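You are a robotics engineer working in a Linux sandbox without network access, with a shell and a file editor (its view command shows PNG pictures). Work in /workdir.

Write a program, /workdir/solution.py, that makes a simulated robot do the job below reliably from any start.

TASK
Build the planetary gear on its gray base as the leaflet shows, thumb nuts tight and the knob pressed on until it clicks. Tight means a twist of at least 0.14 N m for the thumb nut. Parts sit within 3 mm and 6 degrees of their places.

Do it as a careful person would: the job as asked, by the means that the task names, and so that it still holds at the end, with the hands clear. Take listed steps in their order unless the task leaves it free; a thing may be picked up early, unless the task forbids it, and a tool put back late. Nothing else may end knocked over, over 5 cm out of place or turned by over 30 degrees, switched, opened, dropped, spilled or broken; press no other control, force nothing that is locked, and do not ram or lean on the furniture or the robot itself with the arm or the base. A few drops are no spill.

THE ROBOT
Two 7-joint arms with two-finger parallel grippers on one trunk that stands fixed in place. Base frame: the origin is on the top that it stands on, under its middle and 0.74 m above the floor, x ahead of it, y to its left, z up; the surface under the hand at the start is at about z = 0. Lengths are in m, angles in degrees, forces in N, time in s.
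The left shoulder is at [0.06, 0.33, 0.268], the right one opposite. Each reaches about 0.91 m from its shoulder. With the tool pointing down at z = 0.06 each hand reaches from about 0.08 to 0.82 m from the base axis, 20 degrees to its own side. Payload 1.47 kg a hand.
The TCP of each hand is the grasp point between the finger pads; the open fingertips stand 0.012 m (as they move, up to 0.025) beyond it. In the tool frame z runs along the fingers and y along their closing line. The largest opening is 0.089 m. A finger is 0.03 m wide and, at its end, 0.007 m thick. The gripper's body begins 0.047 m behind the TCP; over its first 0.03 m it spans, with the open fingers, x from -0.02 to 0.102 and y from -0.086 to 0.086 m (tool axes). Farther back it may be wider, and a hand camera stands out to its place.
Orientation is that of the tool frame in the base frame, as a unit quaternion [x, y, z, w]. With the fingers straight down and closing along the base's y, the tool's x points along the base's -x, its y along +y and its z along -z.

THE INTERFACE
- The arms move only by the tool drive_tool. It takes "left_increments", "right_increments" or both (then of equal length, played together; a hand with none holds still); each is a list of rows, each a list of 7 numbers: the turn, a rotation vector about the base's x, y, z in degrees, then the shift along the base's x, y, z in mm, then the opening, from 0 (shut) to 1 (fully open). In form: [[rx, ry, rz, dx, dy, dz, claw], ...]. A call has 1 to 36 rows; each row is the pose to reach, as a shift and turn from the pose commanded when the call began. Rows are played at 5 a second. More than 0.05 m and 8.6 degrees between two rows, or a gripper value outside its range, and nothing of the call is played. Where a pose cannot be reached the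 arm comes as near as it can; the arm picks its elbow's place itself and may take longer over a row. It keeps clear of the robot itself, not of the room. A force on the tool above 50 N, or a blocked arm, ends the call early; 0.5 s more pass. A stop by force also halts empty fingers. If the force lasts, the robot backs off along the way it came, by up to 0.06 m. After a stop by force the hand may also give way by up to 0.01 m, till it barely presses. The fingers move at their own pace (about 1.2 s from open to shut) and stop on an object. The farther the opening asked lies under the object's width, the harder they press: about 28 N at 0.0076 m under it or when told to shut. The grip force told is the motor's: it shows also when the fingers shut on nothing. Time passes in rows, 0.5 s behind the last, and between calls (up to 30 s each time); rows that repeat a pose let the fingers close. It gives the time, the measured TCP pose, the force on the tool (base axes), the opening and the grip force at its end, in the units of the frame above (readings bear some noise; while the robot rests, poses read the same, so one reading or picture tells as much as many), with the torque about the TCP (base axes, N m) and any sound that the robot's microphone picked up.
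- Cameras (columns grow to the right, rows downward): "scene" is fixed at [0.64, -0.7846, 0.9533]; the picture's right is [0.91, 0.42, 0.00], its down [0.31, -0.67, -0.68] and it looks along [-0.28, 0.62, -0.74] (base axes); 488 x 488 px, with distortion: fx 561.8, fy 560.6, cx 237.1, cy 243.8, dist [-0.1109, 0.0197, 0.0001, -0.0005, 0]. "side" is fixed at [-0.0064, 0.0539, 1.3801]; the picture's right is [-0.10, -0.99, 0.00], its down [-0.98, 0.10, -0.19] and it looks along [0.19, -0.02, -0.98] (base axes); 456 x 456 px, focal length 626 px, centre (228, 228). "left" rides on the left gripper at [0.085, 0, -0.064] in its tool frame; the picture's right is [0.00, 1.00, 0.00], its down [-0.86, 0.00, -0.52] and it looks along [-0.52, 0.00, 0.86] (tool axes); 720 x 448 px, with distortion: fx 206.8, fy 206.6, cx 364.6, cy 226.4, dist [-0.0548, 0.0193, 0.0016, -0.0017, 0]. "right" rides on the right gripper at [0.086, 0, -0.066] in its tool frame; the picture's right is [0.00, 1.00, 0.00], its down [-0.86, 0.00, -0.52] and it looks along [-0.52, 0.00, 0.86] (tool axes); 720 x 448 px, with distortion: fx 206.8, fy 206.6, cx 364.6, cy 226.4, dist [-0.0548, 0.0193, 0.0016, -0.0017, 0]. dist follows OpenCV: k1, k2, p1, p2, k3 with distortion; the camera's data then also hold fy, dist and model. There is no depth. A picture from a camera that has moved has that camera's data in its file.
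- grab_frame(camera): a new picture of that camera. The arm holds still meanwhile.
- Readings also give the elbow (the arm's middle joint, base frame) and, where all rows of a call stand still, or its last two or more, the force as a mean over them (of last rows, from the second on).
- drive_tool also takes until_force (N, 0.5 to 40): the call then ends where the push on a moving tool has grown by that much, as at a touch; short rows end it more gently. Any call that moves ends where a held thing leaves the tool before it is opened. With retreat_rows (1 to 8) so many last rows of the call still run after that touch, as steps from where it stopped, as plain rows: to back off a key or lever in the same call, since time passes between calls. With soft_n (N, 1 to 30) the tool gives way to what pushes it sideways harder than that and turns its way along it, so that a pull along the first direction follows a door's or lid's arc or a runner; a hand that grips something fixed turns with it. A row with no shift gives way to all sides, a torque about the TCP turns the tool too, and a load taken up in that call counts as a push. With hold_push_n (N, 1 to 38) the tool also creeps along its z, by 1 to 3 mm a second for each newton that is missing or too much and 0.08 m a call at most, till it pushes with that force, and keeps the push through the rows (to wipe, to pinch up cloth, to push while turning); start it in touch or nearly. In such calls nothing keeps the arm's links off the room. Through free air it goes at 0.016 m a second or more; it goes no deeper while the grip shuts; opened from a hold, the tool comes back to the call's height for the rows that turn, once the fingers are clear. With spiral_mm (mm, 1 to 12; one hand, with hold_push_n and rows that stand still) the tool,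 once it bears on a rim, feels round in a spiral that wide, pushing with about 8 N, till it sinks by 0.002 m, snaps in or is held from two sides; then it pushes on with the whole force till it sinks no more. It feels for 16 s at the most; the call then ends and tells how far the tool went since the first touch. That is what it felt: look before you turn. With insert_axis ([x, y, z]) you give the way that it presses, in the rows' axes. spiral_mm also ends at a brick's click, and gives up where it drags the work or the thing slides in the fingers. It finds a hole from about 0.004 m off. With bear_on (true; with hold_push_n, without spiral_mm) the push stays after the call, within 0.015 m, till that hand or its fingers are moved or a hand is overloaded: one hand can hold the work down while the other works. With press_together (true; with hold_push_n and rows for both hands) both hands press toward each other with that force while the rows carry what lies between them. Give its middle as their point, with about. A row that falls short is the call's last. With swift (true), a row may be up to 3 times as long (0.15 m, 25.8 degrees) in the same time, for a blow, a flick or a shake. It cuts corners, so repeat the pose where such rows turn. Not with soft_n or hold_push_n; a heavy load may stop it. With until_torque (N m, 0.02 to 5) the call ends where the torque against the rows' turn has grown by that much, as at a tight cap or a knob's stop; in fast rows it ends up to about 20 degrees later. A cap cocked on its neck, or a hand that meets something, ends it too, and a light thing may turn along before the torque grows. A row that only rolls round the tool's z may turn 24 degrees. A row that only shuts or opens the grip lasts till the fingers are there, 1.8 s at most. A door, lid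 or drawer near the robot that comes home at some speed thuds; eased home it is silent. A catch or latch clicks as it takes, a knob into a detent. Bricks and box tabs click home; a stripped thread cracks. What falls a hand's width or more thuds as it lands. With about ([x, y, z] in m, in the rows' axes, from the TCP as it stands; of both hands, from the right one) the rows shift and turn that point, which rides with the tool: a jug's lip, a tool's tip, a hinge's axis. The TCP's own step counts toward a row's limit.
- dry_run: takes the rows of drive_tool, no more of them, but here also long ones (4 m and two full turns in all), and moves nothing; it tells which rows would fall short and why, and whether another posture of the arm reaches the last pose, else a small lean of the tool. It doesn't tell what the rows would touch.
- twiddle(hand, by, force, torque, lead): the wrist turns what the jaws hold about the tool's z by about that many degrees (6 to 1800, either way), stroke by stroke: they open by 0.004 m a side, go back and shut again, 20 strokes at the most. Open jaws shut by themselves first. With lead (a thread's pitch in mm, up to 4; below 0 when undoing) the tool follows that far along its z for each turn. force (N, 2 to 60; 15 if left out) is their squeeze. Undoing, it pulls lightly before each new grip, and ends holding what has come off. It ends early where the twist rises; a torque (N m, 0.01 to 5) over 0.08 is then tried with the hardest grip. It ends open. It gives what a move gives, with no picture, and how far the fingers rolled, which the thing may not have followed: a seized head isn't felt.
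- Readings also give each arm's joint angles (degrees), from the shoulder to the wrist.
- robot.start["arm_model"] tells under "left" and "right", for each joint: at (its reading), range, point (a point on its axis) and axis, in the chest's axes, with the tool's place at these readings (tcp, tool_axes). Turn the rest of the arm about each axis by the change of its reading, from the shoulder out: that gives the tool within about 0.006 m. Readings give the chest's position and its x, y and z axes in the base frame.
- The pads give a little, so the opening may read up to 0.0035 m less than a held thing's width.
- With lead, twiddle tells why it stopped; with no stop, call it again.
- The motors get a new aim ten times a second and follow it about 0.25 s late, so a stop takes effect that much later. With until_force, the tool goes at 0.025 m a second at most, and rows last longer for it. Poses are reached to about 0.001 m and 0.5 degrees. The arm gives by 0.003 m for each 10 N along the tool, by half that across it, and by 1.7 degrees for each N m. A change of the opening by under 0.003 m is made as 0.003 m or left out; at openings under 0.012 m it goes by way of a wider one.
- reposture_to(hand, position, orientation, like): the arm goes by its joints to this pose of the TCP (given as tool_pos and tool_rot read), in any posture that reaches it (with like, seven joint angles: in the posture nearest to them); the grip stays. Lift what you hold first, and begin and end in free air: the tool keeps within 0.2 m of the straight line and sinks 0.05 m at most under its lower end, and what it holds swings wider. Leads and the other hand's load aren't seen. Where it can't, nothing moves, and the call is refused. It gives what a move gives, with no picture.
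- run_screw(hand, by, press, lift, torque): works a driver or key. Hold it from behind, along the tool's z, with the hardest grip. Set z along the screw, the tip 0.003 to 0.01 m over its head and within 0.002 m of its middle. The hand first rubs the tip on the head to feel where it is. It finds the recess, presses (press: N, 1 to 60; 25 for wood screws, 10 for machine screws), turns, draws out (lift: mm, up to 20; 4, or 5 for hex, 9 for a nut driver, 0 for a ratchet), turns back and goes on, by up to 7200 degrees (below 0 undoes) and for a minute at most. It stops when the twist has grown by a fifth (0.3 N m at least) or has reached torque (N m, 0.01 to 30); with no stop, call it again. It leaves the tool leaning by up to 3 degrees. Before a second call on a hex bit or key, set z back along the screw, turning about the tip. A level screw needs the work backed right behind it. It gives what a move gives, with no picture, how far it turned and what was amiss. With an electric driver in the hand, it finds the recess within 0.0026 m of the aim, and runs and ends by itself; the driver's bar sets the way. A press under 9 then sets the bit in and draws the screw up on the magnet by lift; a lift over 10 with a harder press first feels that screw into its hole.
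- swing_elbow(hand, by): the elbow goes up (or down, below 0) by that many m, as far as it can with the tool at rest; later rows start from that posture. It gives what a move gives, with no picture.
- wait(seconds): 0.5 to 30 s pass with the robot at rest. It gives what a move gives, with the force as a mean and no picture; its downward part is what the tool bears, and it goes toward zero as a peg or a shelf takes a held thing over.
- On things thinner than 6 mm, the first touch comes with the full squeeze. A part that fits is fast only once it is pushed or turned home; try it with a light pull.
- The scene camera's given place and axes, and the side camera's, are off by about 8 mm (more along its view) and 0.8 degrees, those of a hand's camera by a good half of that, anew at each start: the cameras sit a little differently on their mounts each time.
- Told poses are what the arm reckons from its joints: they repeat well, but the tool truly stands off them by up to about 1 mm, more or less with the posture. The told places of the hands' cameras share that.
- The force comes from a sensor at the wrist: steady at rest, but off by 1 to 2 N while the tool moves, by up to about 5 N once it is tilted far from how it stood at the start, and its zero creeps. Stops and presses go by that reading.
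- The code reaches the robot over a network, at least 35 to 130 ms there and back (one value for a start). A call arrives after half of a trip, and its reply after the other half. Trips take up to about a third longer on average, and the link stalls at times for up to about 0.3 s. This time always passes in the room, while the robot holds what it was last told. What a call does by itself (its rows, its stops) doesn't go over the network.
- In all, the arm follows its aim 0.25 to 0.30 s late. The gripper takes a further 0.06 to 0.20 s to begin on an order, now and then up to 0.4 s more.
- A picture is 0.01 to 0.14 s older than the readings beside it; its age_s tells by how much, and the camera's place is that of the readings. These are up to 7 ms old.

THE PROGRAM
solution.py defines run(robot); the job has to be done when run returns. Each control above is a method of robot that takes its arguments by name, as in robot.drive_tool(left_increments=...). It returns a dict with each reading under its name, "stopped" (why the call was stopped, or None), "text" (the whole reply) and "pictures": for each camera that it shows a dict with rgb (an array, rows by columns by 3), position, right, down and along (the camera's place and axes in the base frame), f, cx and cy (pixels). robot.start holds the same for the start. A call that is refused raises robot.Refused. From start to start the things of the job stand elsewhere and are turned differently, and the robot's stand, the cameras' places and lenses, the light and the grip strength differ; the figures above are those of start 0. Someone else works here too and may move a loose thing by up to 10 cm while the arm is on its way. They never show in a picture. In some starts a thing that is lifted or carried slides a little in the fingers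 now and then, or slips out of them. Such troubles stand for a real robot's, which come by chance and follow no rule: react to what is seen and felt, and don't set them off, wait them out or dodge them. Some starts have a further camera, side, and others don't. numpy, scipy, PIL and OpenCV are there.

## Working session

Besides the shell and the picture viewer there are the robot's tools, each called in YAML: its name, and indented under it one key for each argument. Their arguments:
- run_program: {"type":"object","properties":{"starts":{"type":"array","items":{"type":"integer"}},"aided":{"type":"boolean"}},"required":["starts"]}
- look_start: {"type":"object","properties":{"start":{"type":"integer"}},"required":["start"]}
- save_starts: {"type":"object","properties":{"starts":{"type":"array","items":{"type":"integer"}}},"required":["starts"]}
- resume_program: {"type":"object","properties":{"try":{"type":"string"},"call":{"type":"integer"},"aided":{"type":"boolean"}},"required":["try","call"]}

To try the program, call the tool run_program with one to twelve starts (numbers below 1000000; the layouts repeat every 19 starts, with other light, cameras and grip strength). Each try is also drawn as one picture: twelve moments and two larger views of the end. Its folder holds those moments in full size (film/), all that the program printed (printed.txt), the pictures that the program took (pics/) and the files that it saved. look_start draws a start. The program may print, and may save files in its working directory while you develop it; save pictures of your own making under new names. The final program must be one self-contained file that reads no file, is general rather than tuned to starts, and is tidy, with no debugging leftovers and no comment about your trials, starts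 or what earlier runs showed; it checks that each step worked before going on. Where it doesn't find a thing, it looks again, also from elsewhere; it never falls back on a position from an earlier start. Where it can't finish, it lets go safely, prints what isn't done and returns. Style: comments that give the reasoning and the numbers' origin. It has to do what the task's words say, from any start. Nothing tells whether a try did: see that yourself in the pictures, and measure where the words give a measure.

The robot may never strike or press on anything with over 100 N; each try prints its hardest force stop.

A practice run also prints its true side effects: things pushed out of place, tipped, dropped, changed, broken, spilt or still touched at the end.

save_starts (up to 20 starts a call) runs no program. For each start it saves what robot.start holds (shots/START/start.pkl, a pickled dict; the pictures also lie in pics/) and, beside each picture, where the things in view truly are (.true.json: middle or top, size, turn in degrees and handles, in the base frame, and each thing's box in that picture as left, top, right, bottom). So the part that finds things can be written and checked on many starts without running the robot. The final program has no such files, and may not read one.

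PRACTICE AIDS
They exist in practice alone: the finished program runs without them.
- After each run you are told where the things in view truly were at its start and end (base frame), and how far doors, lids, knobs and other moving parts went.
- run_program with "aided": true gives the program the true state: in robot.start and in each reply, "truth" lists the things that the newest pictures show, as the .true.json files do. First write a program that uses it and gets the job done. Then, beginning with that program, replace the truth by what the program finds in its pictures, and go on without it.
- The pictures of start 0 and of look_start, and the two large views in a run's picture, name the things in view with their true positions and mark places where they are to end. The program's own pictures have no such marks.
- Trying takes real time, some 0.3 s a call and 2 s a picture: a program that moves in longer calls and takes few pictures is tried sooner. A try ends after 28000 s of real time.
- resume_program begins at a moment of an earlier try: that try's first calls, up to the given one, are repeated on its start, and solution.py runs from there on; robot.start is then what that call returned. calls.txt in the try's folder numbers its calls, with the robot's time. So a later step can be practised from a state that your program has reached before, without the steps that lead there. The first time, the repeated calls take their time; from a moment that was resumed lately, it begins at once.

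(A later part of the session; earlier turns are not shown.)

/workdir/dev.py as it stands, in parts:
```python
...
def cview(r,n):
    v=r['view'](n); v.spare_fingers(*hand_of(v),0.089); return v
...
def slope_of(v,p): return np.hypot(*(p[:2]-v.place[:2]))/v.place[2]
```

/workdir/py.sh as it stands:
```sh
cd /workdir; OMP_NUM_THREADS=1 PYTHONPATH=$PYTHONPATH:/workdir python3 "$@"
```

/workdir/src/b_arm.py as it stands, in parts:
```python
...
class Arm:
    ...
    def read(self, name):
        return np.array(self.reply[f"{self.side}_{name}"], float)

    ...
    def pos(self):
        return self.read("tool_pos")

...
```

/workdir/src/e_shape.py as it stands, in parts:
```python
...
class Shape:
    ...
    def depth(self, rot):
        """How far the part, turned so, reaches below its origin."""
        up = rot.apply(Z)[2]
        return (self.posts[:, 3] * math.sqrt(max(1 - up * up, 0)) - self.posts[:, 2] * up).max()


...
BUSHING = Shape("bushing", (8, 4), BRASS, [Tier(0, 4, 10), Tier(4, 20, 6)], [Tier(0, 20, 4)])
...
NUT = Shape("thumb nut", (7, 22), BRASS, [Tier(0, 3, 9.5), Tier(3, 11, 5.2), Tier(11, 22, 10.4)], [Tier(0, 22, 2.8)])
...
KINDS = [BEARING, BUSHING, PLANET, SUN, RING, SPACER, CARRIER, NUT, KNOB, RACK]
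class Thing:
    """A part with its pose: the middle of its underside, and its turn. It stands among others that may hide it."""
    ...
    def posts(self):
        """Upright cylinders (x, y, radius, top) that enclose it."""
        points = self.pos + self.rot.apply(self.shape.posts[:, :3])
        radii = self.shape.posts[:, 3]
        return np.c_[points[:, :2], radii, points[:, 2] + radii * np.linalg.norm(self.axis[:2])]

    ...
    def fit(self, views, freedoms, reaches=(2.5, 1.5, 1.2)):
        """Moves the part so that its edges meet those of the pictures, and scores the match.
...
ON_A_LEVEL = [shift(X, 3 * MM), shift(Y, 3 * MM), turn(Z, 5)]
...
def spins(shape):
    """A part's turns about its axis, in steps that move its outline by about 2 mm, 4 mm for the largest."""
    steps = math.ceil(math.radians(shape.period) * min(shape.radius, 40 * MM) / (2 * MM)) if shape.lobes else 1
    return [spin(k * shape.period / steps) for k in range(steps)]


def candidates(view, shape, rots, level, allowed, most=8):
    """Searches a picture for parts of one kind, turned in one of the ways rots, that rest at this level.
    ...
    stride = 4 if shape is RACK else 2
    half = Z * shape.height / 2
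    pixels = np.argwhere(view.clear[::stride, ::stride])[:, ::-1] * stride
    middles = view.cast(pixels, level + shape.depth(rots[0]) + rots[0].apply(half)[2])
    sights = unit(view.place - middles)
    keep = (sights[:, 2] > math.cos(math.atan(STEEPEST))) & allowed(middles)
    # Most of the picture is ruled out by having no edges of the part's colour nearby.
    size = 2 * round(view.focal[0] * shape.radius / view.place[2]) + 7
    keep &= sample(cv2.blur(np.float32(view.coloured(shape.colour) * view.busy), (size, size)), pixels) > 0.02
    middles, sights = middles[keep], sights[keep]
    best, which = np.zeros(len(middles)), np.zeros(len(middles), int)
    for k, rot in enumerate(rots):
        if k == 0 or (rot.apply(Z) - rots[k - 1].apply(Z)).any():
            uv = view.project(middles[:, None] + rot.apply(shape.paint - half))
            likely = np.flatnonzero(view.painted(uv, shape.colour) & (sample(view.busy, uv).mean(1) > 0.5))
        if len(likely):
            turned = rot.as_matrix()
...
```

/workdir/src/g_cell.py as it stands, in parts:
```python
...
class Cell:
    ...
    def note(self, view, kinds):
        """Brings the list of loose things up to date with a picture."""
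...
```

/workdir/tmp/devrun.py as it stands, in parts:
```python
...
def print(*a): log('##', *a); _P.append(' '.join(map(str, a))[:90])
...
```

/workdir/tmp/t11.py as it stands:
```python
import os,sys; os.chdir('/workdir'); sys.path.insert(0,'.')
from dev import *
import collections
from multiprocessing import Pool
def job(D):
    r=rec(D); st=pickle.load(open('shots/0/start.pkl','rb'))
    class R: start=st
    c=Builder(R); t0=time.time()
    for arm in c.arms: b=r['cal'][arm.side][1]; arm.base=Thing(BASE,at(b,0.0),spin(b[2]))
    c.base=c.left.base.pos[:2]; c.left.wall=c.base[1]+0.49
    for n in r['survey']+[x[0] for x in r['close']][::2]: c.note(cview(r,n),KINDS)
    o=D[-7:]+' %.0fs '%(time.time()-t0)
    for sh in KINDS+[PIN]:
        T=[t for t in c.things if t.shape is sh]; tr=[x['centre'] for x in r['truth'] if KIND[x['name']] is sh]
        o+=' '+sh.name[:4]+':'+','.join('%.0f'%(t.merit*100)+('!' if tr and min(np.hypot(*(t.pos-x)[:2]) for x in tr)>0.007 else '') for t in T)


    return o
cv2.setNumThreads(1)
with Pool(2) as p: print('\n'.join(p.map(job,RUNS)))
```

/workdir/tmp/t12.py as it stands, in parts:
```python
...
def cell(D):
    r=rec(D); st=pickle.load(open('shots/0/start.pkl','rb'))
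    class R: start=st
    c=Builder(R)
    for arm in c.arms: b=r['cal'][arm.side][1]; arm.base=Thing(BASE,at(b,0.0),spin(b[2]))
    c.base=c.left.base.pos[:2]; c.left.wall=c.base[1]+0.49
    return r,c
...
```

```bash
cd /workdir; python3 - <<'E'
p='src/e_shape.py'; s=open(p).read()
s=s.replace("        return (self.posts[:, 3] * math.sqrt(max(1 - up * up, 0)) - self.posts[:, 2] * up).max()","        return max(t.radius * math.sqrt(max(1 - up * up, 0)) - z * up for t in self.tiers for z in (t.low, t.high))")
s=s.replace("pixels) > 0.02","pixels) > 0.05")
open(p,'w').write(s)
E
time sh py.sh tmp/t11.py
cat > tmp/t21.py <<'E'
from t12 import *
r,c=cell('/workdir/runs/023_start24' if os.path.exists('/workdir/runs/023_start24') else '/workdir/runs/022_start24')
B=[x['centre'] for x in r['truth'] if x['name']=='flanged bushing']; print(B)
for n in r['survey']+[x[0] for x in r['close']][::2]:
    v=cview(r,n); c.note(v,KINDS)
    for t in c.things:
        if t.shape is NUT and min(np.hypot(*(t.pos-b)[:2]) for b in B)<0.01:
            b=Thing(BUSHING,t.pos,t.rot).fit([v],ON_A_LEVEL)
            print(n,t.pos.round(3),'nut %.2f rank %.2f slope %.2f bush %.2f'%(t.merit,t.rank,slope_of(v,t.pos),b.merit),[ (x.pos.round(3),round(x.merit,2)) for x in candidates(v,BUSHING,spins(BUSHING),0.0,c.on_table) if np.linalg.norm(x.pos-t.pos)<0.02])
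E
sh py.sh tmp/t21.py
```

```text
_start2 13s  bear:46 bush:72,50,43 plan:59,60,45 sun :45 ring:55 spac:78,65,54 carr:70 thum:67,59,59 knob:61 rack:74 pin:0,0,0
_start4 13s  bear:80 bush:67,55,48 plan:62,54,42 sun :49 ring:61 spac:77,66,61 carr:60 thum:66,66,59 knob:61 rack:64 pin:0,0,0
_start6 11s  bear:72 bush:78,66,73 plan:59,58,56 sun :62 ring:66 spac:66,73,71 carr:66 thum:71,64,65 knob:70 rack:72 pin:0,0,0
_start9 13s  bear:53 bush:81,56,50 plan:58,58,53 sun :45 ring:58 spac:78,67,65 carr:62 thum:64,67,68 knob:69 rack:86 pin:0,0,0
start20 12s  bear:75 bush:74,73,54 plan:63,61,49 sun :57 ring:58 spac:78,66,61 carr:67 thum:65,58,62 knob:78 rack:78 pin:0,0,0
start22 13s  bear:58 bush:67,53,54 plan:58,53,45 sun :54 ring:54 spac:79,58,61 carr:59 thum:70,69,65 knob:74 rack:87 pin:0,0,0
start24 13s  bear:76 bush:65,55 plan:60,53,53 sun :34 ring:49 spac:80,65,69 carr:59 thum:70,64,68,57 knob:63 rack:90 pin:0,0,0
start25 12s  bear:66 bush:79,68,72 plan:64,58,55 sun :60 ring:59 spac:85,70,77 carr:70 thum:69,61,66 knob:74 rack:77 pin:0,0,0
start26 12s  bear:55 bush:56,53,58 plan:57,50,53 sun :53 ring:61 spac:79,72,78 carr:64 thum:70,66,56 knob:73 rack:86 pin:0,0,0
start27 12s  bear:81 bush:73,72,53 plan:62,64,42 sun :50 ring:61 spac:78,65,73 carr:63 thum:70,68,57 knob:69 rack:86 pin:0,0,0
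start30 13s  bear:46 bush:66,48,43 plan:52,53,51 sun :45 ring:57 spac:75,61,55 carr:63 thum:70,64,62 knob:65 rack:85 pin:0,0,0
start37 15s  bear:57 bush:67,68,55 plan:55,55,41 sun :51 ring:60 spac:78,73,66 carr:59 thum:69,69,65 knob:72 rack:88 pin:0,0,0
[[0.321, 0.078, 0.01], [0.421, -0.118, 0.01], [0.278, 0.019, 0.01]]
22 [0.279 0.019 0.   ] nut 0.57 rank 0.03 slope 0.37 bush 0.79 [(array([0.278, 0.02 , 0.   ]), np.float64(0.6))]
23 [0.279 0.019 0.   ] nut 0.57 rank 0.03 slope 1.08 bush 0.00 []
25 [0.279 0.019 0.   ] nut 0.57 rank 0.03 slope 1.43 bush 0.03 []
27 [0.279 0.019 0.   ] nut 0.57 rank 0.03 slope 1.29 bush 0.54 []
29 [0.279 0.019 0.   ] nut 0.57 rank 0.03 slope 2.61 bush 0.00 []
real	1m20.170s
user	2m25.770s
sys	0m6.466s
```

```bash
cd /workdir && ls && wc -l src/*.py && cat src/a_head.py src/b_arm.py
```

```text
__pycache__
cam.py
dev.py
devtail.py
fitbase0.py
kin0.py
lib0.py
log.txt
mk.sh
mont.py
pics
py.sh
runs
shots
show.sh
solution.py
src
start0
tmp
topview.py
   50 src/a_head.py
  186 src/b_arm.py
  120 src/c_view.py
   96 src/d_base.py
  324 src/e_shape.py
  219 src/g_cell.py
  220 src/h_job.py
  206 src/i_build.py
 1421 total
"""Builds the planetary gear of the leaflet on its gray base.

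Only the two hand cameras are used. Each is first calibrated on the base, whose outline and holes
are known. Every part is then looked at from straight above, taken from the top, looked at again
in the fingers, set in by feel and checked in a picture before the next one is fetched.

Lengths are in m and angles in degrees unless a name or a comment says otherwise.
"""
import math
from collections import namedtuple

import cv2
import numpy as np
from scipy.ndimage import gaussian_filter1d
from scipy.optimize import least_squares
from scipy.spatial.transform import Rotation

MM = 0.001
X, Y, Z = np.eye(3)


class Stuck(Exception):
    """The job can't be carried on; the text says why."""


def polar(radius, angle):
    a = np.radians(angle)
    return np.stack([radius * np.cos(a), radius * np.sin(a)], -1)


def bearing_of(v):
    return math.degrees(math.atan2(v[1], v[0]))


def wrap(angle, period=360.0):
    return (angle + period / 2) % period - period / 2


def at(xy, z):
    xy = np.asarray(xy, float)[..., :2]
    return np.concatenate([xy, np.broadcast_to(z, xy.shape[:-1])[..., None]], -1)


def unit(v):
    return v / np.maximum(np.linalg.norm(v, axis=-1, keepdims=True), 1e-12)


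def spin(angle):
    return Rotation.from_euler("z", angle, degrees=True)


# ---------------------------------------------------------------------------------------------
# The arms
# ---------------------------------------------------------------------------------------------

FULL_GAP = 89 * MM
TIP = 25 * MM           # the fingertips stand this far beyond the TCP at openings under 40 mm
CAMERA_OUT, CAMERA_UP = 85 * MM, 65 * MM
TRAVEL_Z = 0.14         # TCP height of an empty hand: its tips clear the finished gear by 29 mm


class Setback(Exception):
    """One attempt has failed; another may work."""


class Lost(Setback):
    """A part is not where it should be; it has to be sought near the place given."""

    def __init__(self, why, place):
        super().__init__(why)
        self.place = place[:2]


def tool(yaw, lean=0.0):
    """Fingers down. At yaw 0 the camera is on the -x side; a lean above 0 raises the camera."""
    return Rotation.from_euler("ZY", [yaw, 180 + lean], degrees=True)


def hand_balls(gap):
    """The hand as balls (x, y, z, radius) in the tool frame, sized from the robot's description."""
    balls = [(85, 0, -66, 22), (50, 0, -85, 20), (0, 0, -87, 40), (-50, 0, -135, 35),
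             (0, 0, -165, 50), (0, 0, -235, 55)]
    for s in (-1, 1):
        y = gap / MM / 2
        balls += [(x, s * (y + 3.5), 21.5, 3.5) for x in (-11.5, 0, 11.5)]      # pad
        balls += [(x, s * (y + 10.5), 13.5, 3.5) for x in (-5, 5)]              # its backing
        balls += [(0, s * (y + 16), -18, 12), (0, s * 52, -45, 15), (0, s * 45, -87, 40)]
    return np.array(balls) * MM


class Arm:
    """One arm with its hand and camera."""

    def __init__(self, robot, side):
        self.robot, self.side, self.reply = robot, side, robot.start
        self.sign = 1 if side == "left" else -1
        model = robot.start["arm_model"][side]
        self.shoulder = np.array(robot.start["chest position"]) + model["point"][1]
        self.shoulder[:2] = (np.array(robot.start["chest position"]) + model["point"][0])[:2]
        self.limits = np.array(model["range"])
        self.aim, self.aim_rot, self.aim_gap = self.pos, self.rot, FULL_GAP
        self.mount = np.zeros(6)
        self.base = None        # the base as this arm reckons it
        self.wall = math.inf    # y of the wall on the left
        self.parked = False
        self.held = None        # the part in its fingers, in the tool frame

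    def read(self, name):
        return np.array(self.reply[f"{self.side}_{name}"], float)

    @property
    def pos(self):
        return self.read("tool_pos")

    @property
    def rot(self):
        return Rotation.from_quat(self.read("tool_rot"))

    @property
    def gap(self):
        return float(self.read("finger_gap"))

    @property
    def yaw(self):
        return bearing_of(self.aim_rot.apply([0, 1, 0])) - 90

    @property
    def load(self):
        """The held part in the robot's frame."""
        return self.held.out_of(self.pos, self.rot)

    def bearing(self, xy):
        return bearing_of(np.asarray(xy)[:2] - self.shoulder[:2])

    def distance(self, xy):
        return float(np.linalg.norm(np.asarray(xy)[:2] - self.shoulder[:2]))

    def within_reach(self, pos, least=0.215):
        """The nearest place, on the same line from the shoulder, where the hand can point down."""
        b = self.bearing(pos)
        for distance in np.arange(np.clip(self.distance(pos), least, 0.68), 0.69, 0.01):
            pos = at(self.shoulder[:2] + polar(distance, b), pos[2])
            if self.posture(pos, tool(b + 180)) is not None:
                break
        return pos

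    def posture(self, pos, rot):
        """Joint angles with the elbow straight above the arm's line, or None if there are none.

        Left to itself the arm lets its elbow drift outward, toward the wall; in this posture it
        takes the least room. The link sizes are those of the arm's model.
        """
        upper, upper_bend = math.hypot(0.293, 0.0525), math.atan2(0.0525, 0.293)
        fore, fore_bend = math.hypot(0.3425, 0.0775), math.atan2(0.0775, 0.3425)
        flange = pos - rot.apply([0, 0, 0.247]) - self.shoulder
        wrist = flange - at(polar(0.076, bearing_of(flange)), 0.0)
        for _ in range(30):     # the wrist's 76 mm offset turns with the forearm, hence the loop
            span = np.linalg.norm(wrist)
            if not 0.1 < span < upper + fore - 0.008:
                return None
            slant = math.acos(wrist[2] / span)
            j2 = slant - math.acos((upper ** 2 + span ** 2 - fore ** 2) / (2 * upper * span)) - upper_bend
            pitch = slant + math.acos((fore ** 2 + span ** 2 - upper ** 2) / (2 * fore * span)) + fore_bend
            j1 = math.atan2(wrist[1], wrist[0])
            j5, j6, j7 = (Rotation.from_euler("ZY", [j1, pitch]).inv() * rot).as_euler("ZYZ")
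            miss = flange + rot.apply(at(polar(0.076, -math.degrees(j7)), 0.0)) - wrist
            if np.linalg.norm(miss) < MM:
                joints = np.degrees([j1, j2, 0, pitch - j2, j5, j6, j7])
                joints[::2] *= -self.sign
                joints[6] = wrap(joints[6] - 180)
                free = (joints > self.limits[:, 0] + 2) & (joints < self.limits[:, 1] - 2)
                # Near the shoulder the elbow leans back, and its housing stands 0.11 m to the side.
                elbow = self.shoulder[1] + upper * math.sin(j2 + upper_bend) * math.sin(j1)
                bulge = 0.11 * math.cos(j1) + 0.055 * abs(math.sin(j1))
                return joints if free.all() and elbow + bulge < self.wall else None
            wrist = wrist + 0.6 * miss
        return None

    def finish(self, reply, guarded=False):
        """Takes a reply. After a stop the next rows count from where the hand stands."""
        self.reply, self.parked, stop = reply, False, reply["stopped"]
        if stop:
            self.aim, self.aim_rot = self.pos, self.rot
        if self.held and (self.gap < 4 * MM or "left the tool" in str(stop)):     # the thinnest part is 8 mm wide
            self.held = None
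            raise Lost("it slipped out of the fingers", self.pos)
        if stop and not guarded:
            raise Setback(stop)
        return stop

    def drive(self, pos=None, rot=None, gap=None, step=0.03, rest=1, **options):
        """A straight move in rows of the given step. Gives the reason of a stop, or None."""
        pos = self.aim if pos is None else np.asarray(pos, float)
        rot = self.aim_rot if rot is None else rot
        self.aim_gap = self.aim_gap if gap is None else min(gap, FULL_GAP)
        shift, turn = pos - self.aim, (rot * self.aim_rot.inv()).as_rotvec(degrees=True)
        n = min(36 - rest, math.ceil(max(np.linalg.norm(shift) / step, np.linalg.norm(turn) / 8, 1)))
        rows = [[*map(float, turn * k / n), *map(float, shift * k / n / MM), self.aim_gap / FULL_GAP]
                for k in [*range(1, n + 1)] + [n] * rest]
        reply = self.robot.drive_tool(**{f"{self.side}_increments": rows}, **options)
        self.aim, self.aim_rot = pos, rot
        return self.finish(reply, guarded=bool(options))

    def steer(self, pos, rot, **options):
        """Like drive, but adds what the arm fell short by last time: friction holds it back alike on a like way."""
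        return self.drive(pos + self.aim - self.pos, self.aim_rot * self.rot.inv() * rot, **options)

    def feel(self, width):
        """Feels in a spiral of this width (mm) for a hole under the held part, and pushes it in."""
        self.drive(rest=4, hold_push_n=8, spiral_mm=width, insert_axis=[0, 0, -1])
        self.aim, self.aim_rot = self.pos, self.rot

    def rise(self, z, step=0.03):
        if self.aim[2] < z:
            self.drive(at(self.aim, z), step=step, rest=0)

    def travel(self, pos, rot):
        """A move by the joints through free air. Gives whether the hand got there."""
        joints = self.posture(pos, rot)
        if joints is None:
            return False
        try:
            reply = self.robot.reposture_to(hand=self.side, position=[*map(float, pos)],
                                            orientation=[*map(float, rot.as_quat())], like=[*map(float, joints)])
        except self.robot.Refused:
            return False
        self.aim, self.aim_rot = np.asarray(pos, float), rot
        self.finish(reply)
        return np.linalg.norm(self.pos - pos) < 5 * MM

    def view(self):
        view = View(self.robot.grab_frame(camera=self.side)["pictures"][self.side], self.mount)
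        if self.base is not None:
            view.spare_fingers(self.pos, self.rot, self.gap)
        return view
```

```bash
cd /workdir && cat src/c_view.py src/d_base.py
```

```text
# ---------------------------------------------------------------------------------------------
# Pictures
# ---------------------------------------------------------------------------------------------

FINGER_ROW, BODY_ROW = 250, 350     # the fingers show below the first row, the gripper's body below the second


def sample(image, uv):
    """The image's values at the pixels uv (any shape); zero outside."""
    flat = np.asarray(uv, np.float32).reshape(-1, 2)
    # cv2.remap takes maps of under 32768 a side, so the list is folded into rows.
    grid = np.zeros((len(flat) // 256 + 1, 256, 2), np.float32)
    grid.reshape(-1, 2)[:len(flat)] = flat
    out = cv2.remap(image, grid, None, cv2.INTER_LINEAR, borderValue=0)
    return out.reshape((-1,) + image.shape[2:])[:len(flat)].reshape(uv.shape[:-1] + image.shape[2:])


class View:
    """One picture of a hand camera, with the camera's place."""

    def __init__(self, picture, mount):
        self.focal = np.array([picture["f"], picture.get("fy", picture["f"])])
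        self.middle = np.array([picture["cx"], picture["cy"]])
        self.dist = np.array(picture.get("dist", [0.0] * 5), float)
        axes = Rotation.from_matrix([picture["right"], picture["down"], picture["along"]]).as_matrix()
        self.told = np.array(picture["position"], float), axes
        self.remount(mount)
        self.rgb = np.asarray(picture["rgb"], np.float32)
        # Logarithms make contrasts independent of the light; the 12 keeps the grain of black down.
        r, g, b = cv2.split(np.log(cv2.GaussianBlur(self.rgb, (0, 0), 0.6) + 12))
        self.tone = cv2.merge([(r + g + b) / 3, r - g, b - (r + g) / 2])    # light, red, blue
        gx, gy = (cv2.Sobel(self.tone, -1, *d) / 8 for d in ((1, 0), (0, 1)))
        xx, yy, xy = (gx * gx).sum(2), (gy * gy).sum(2), (gx * gy).sum(2)
        # Edge direction as the doubled angle, so that an edge counts whichever side is lighter.
        # Its length levels off at 1 from a slope of about 3 % a pixel, well above the grain.
        self.lines = cv2.merge([xx - yy, 2 * xy]) / (xx + yy + 0.03 ** 2)[..., None]
        self.busy = cv2.dilate((np.linalg.norm(self.lines, axis=2) > 0.5).astype(np.uint8), np.ones((13, 13)))
        self.table = np.median(self.tone[:FINGER_ROW:4, 100:-100:4].reshape(-1, 3), 0)
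        self.clear = np.zeros(xx.shape, np.uint8)
        self.clear[4:FINGER_ROW, 4:-4] = 1

    def spare_fingers(self, pos, rot, gap):
        """With a calibrated camera all of the picture can be used but the fingers themselves."""
        self.clear[4:BODY_ROW, 4:-4] = 1
        tip = np.interp(gap, [40 * MM, FULL_GAP], [TIP, 13 * MM]) / MM
        # Pad, backing and link of a finger, each as (half width, y beyond the gap, z) of its corners.
        pad = [(15.5, y, z) for y in (-0.3, 8) for z in (tip + 0.5, tip - 45)]
        backing = [(9, 2, tip - 8), (9, 15, tip - 8), (13, 2, tip - 45), (13, 21, tip - 45)]
        link = [(13, 2, tip - 40), (13, 21, tip - 40), (17, 2, -50), (17, 66, -50)]
        for side in (-1, 1):
            for piece in (pad, backing, link):
                corners = np.array([(k * x, side * (gap / MM / 2 + y), z) for x, y, z in piece for k in (-1, 1)])
                uv = self.project(pos + rot.apply(corners * MM))
                cv2.fillConvexPoly(self.clear, cv2.convexHull(np.round(uv).astype(np.int32)), 0)

    def remount(self, mount):
        """Applies a correction of the told place: shift and turn (rad) in the camera's axes."""
        place, axes = self.told
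        self.place = place + mount[:3] @ axes
        self.axes = Rotation.from_rotvec(mount[3:6]).as_matrix() @ axes

    def project(self, points):
        q = (points - self.place) @ self.axes.T
        depth = np.maximum(q[..., 2], 1e-3)
        x, y = np.clip(q[..., 0] / depth, -3, 3), np.clip(q[..., 1] / depth, -3, 3)
        k1, k2, p1, p2, k3 = self.dist
        r2 = x * x + y * y
        s = 1 + r2 * (k1 + r2 * (k2 + r2 * k3))
        bent = [x * s + 2 * p1 * x * y + p2 * (r2 + 2 * x * x), y * s + 2 * p2 * x * y + p1 * (r2 + 2 * y * y)]
        return np.stack(bent, -1) * self.focal + self.middle

    def cast(self, uv, z):
        """Where the rays through the pixels uv meet the level plane at height z."""
        plain = (np.asarray(uv, float).reshape(-1, 1, 2) - self.middle) / self.focal
        xy = cv2.undistortPoints(plain, np.eye(3), self.dist).reshape(-1, 2)
        rays = at(xy, 1.0) @ self.axes
        return self.place + rays * ((z - self.place[2]) / np.minimum(rays[:, 2], -1e-3))[:, None]

    def shows(self, uv):
        """Which pixels lie in the picture and aren't hidden by the hand."""
        return sample(self.clear, uv) > 0

    def coloured(self, colour):
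        """Which pixels lie within a colour's bounds."""
        return cv2.inRange(self.tone, self.table + colour[0], self.table + colour[1]) > 0

    def painted(self, uv, colour):
        """Whether most of the pixels along uv's last axis but one lie within a colour's bounds."""
        tone = sample(self.tone, uv) - self.table
        return ((tone > colour[0]) & (tone < colour[1])).all(-1).mean(-1) > 0.55

    def normals(self, points, tangents):
        """The pixels of edge points and the unit normals of their edges in the picture."""
        uv = self.project(points)
        along = unit(self.project(points + tangents * 0.1 * MM) - uv)
        return uv, np.stack([along[..., 1], -along[..., 0]], -1)

    def agreement(self, uv, normals):
        """Per point: 1 on an edge that runs as expected, 0 on plain ground, -1 on one across."""
        nx, ny = normals[..., 0], normals[..., 1]
        lines = sample(self.lines, uv)
        return lines[..., 0] * (nx * nx - ny * ny) + lines[..., 1] * 2 * nx * ny

    def snap(self, uv, normals, reach):
        """Moves each pixel along its normal, by reach pixels at most, onto the sharpest edge."""
        steps = np.arange(-reach - 2, reach + 2.01, 0.25)
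        across = np.stack([normals[:, 1], -normals[:, 0]], -1)
        # Three neighbouring profiles are averaged against the grain.
        profile = sum(sample(self.rgb, (uv + k * across)[:, None] + normals[:, None] * steps[:, None])
                      for k in (-0.7, 0, 0.7)) / 3
        slope = np.linalg.norm(gaussian_filter1d(profile, 2.5, axis=1, order=1), axis=2)[:, 7:-7]
        slope *= 4 / (profile.mean((1, 2)) + 12)[:, None]
        peak = (slope[:, 1:-1] >= slope[:, :-2]) & (slope[:, 1:-1] > slope[:, 2:])
        merit = slope[:, 1:-1] * peak * np.exp(-0.5 * (steps[8:-8] / reach) ** 2)
        rows, i = np.arange(len(uv)), merit.argmax(1) + 1
        a, b, c = slope[rows, i - 1], slope[rows, i], slope[rows, i + 1]
        shift = steps[i + 7] + 0.125 * (c - a) / np.maximum(2 * b - a - c, 1e-9)
        return uv + normals * shift[:, None], (merit.max(1) > 0) & (b > 0.03)


# ---------------------------------------------------------------------------------------------
# The base
# ---------------------------------------------------------------------------------------------

BASE_HALF, BASE_TOP = 75 * MM, 18 * MM
PIN_CIRCLE, STUD_CIRCLE = 33.75 * MM, 38 * MM
MIDDLE, PIN_HOLES, STUDS = np.zeros((1, 2)), polar(PIN_CIRCLE, [0, 120, 240]), polar(STUD_CIRCLE, [60, 180, 300])


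def find_square(view):
    """Searches a picture for the base's outline. Gives (merit, x, y, yaw); the base scores over 0.5."""
    step = 2 * MM
    half = round(BASE_HALF / step)
    grid = np.mgrid[-230:231, -230:231].transpose(1, 2, 0) * step
    best = (0.0, 0.0, 0.0, 0.0)
    for yaw in range(-45, 45, 3):
        xy = view.place[:2] + grid @ spin(yaw).as_matrix()[:2, :2].T
        uv = view.project(at(xy, BASE_TOP))
        seen = cv2.erode(view.shows(uv).astype(np.float32), np.ones((3, 3)))
        top = sample(view.tone, uv)
        # The base is darker than the table or, where it has a sheen, at least bluer.
        slate = top @ np.float32([-1, -1, 2])
        sides = []
        for axis in (0, 1):
            slope = np.clip(np.gradient(slate, axis=axis) / 0.04, -1, 1) * seen
            for sign in (1, -1):
                # A side is straight for 110 mm (55 cells). The told height of the camera may be
                # 6 % off, which moves each side by 2 cells.
                run = cv2.blur(sign * slope + 0.6 * (1 - seen), (55, 1) if axis == 0 else (1, 55))
                run = cv2.dilate(run, np.ones((5, 1) if axis == 0 else (1, 5)))
                sides.append(np.roll(run, sign * half, axis))
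        # It is of one colour, unlike the leaflets and the other kit's tray, and mostly in view.
        colour = cv2.blur(top[..., 1:], (64, 64))
        spread = np.sqrt(np.abs(cv2.blur(top[..., 1:] ** 2, (64, 64)) - colour ** 2).sum(2))
        merit = (np.min(sides, 0) + np.mean(sides, 0)) / 2 * cv2.blur(seen, (75, 75)) - 2 * spread
        i = np.unravel_index(cv2.GaussianBlur(merit, (0, 0), 1.5).argmax(), merit.shape)
        best = max(best, (float(merit[i]), *xy[i], yaw))
    return best


def circle(radius, z, count, middle=(0.0, 0.0)):
    """Points of a level circle and their tangents."""
    angles = (np.arange(count) + 0.5) * 360 / count
    return at(middle + polar(radius, angles), z), at(polar(1, angles + 90), 0.0)


def base_edges():
    """Edge points of the base's top in its own frame: 80 of the sides, then the pocket and the holes."""
    run = np.linspace(-60 * MM, 60 * MM, 20)[:, None]
    edges = [(at(polar(BASE_HALF, a) + run * polar(1, a + 90), BASE_TOP), at(0 * run + polar(1, a + 90), 0.0))
             for a in (0, 90, 180, 270)]
    edges += [circle(11.7 * MM, BASE_TOP, 24)]
    edges += [circle(4.5 * MM, BASE_TOP, 12, polar(PIN_CIRCLE, a)) for a in (0, 120, 240)]
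    return [np.concatenate(e) for e in zip(*edges)]


def calibrate(views, base, depth):
    """Fits the camera's mount and the base's place to pictures taken all round the base.

    depth is a first guess of the mount's error along the view, where it is largest. Gives the
    mount, the base as (x, y, yaw) and the share of the outline that the fit meets.
    """
    def placed(p):
        points, tangents = base_edges()
        turn = spin(math.degrees(p[8]))
        return turn.apply(points) + at(p[6:8], 0.0), turn.apply(tangents)

    def misses(p, found):
        points, out = placed(p)[0], []
        for view, (use, uv, normals) in zip(views, found):
            view.remount(p[:6])
            out.append(((view.project(points[use]) - uv) * normals).sum(1))
        return np.concatenate(out)

    p = np.array([0, 0, depth, 0, 0, 0, base[0], base[1], math.radians(base[2])])
    prior = p.copy()
    spread = np.array([5, 5, 15, 10, 10, 10, 1e3, 1e3, 1e5]) * MM
    for reach in (22, 14, 8, 4, 2, 1.5):
        for view in views:
            view.remount(p[:6])
        if reach == 2:      # the outline has four turns; the pins' holes tell which one it is
            turns = [p + np.eye(9)[8] * k * math.pi / 2 for k in (0, 1, 2, -1)]
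            p = max(turns, key=lambda q: sum(v.agreement(*v.normals(*placed(q)))[104:].sum() for v in views))
        points, tangents = placed(p)
        found = []
        for view in views:
            uv, normals = view.normals(points, tangents)
            edge, use = view.snap(uv, normals, reach)
            use &= view.shows(uv) & ((np.arange(len(uv)) < 80) | (reach <= 2))
            found.append((use, edge[use], normals[use]))
        p = least_squares(lambda q: np.r_[misses(q, found), 0.3 * (q - prior) / spread], p, x_scale=MM,
                          loss="cauchy", f_scale=max(0.3, reach / 6), max_nfev=25).x
    met = (np.abs(misses(p, found)) < 0.7).sum() / sum(v.shows(v.project(points)).sum() for v in views)
    return p[:6], np.array([p[6], p[7], wrap(math.degrees(p[8]))]), met
```

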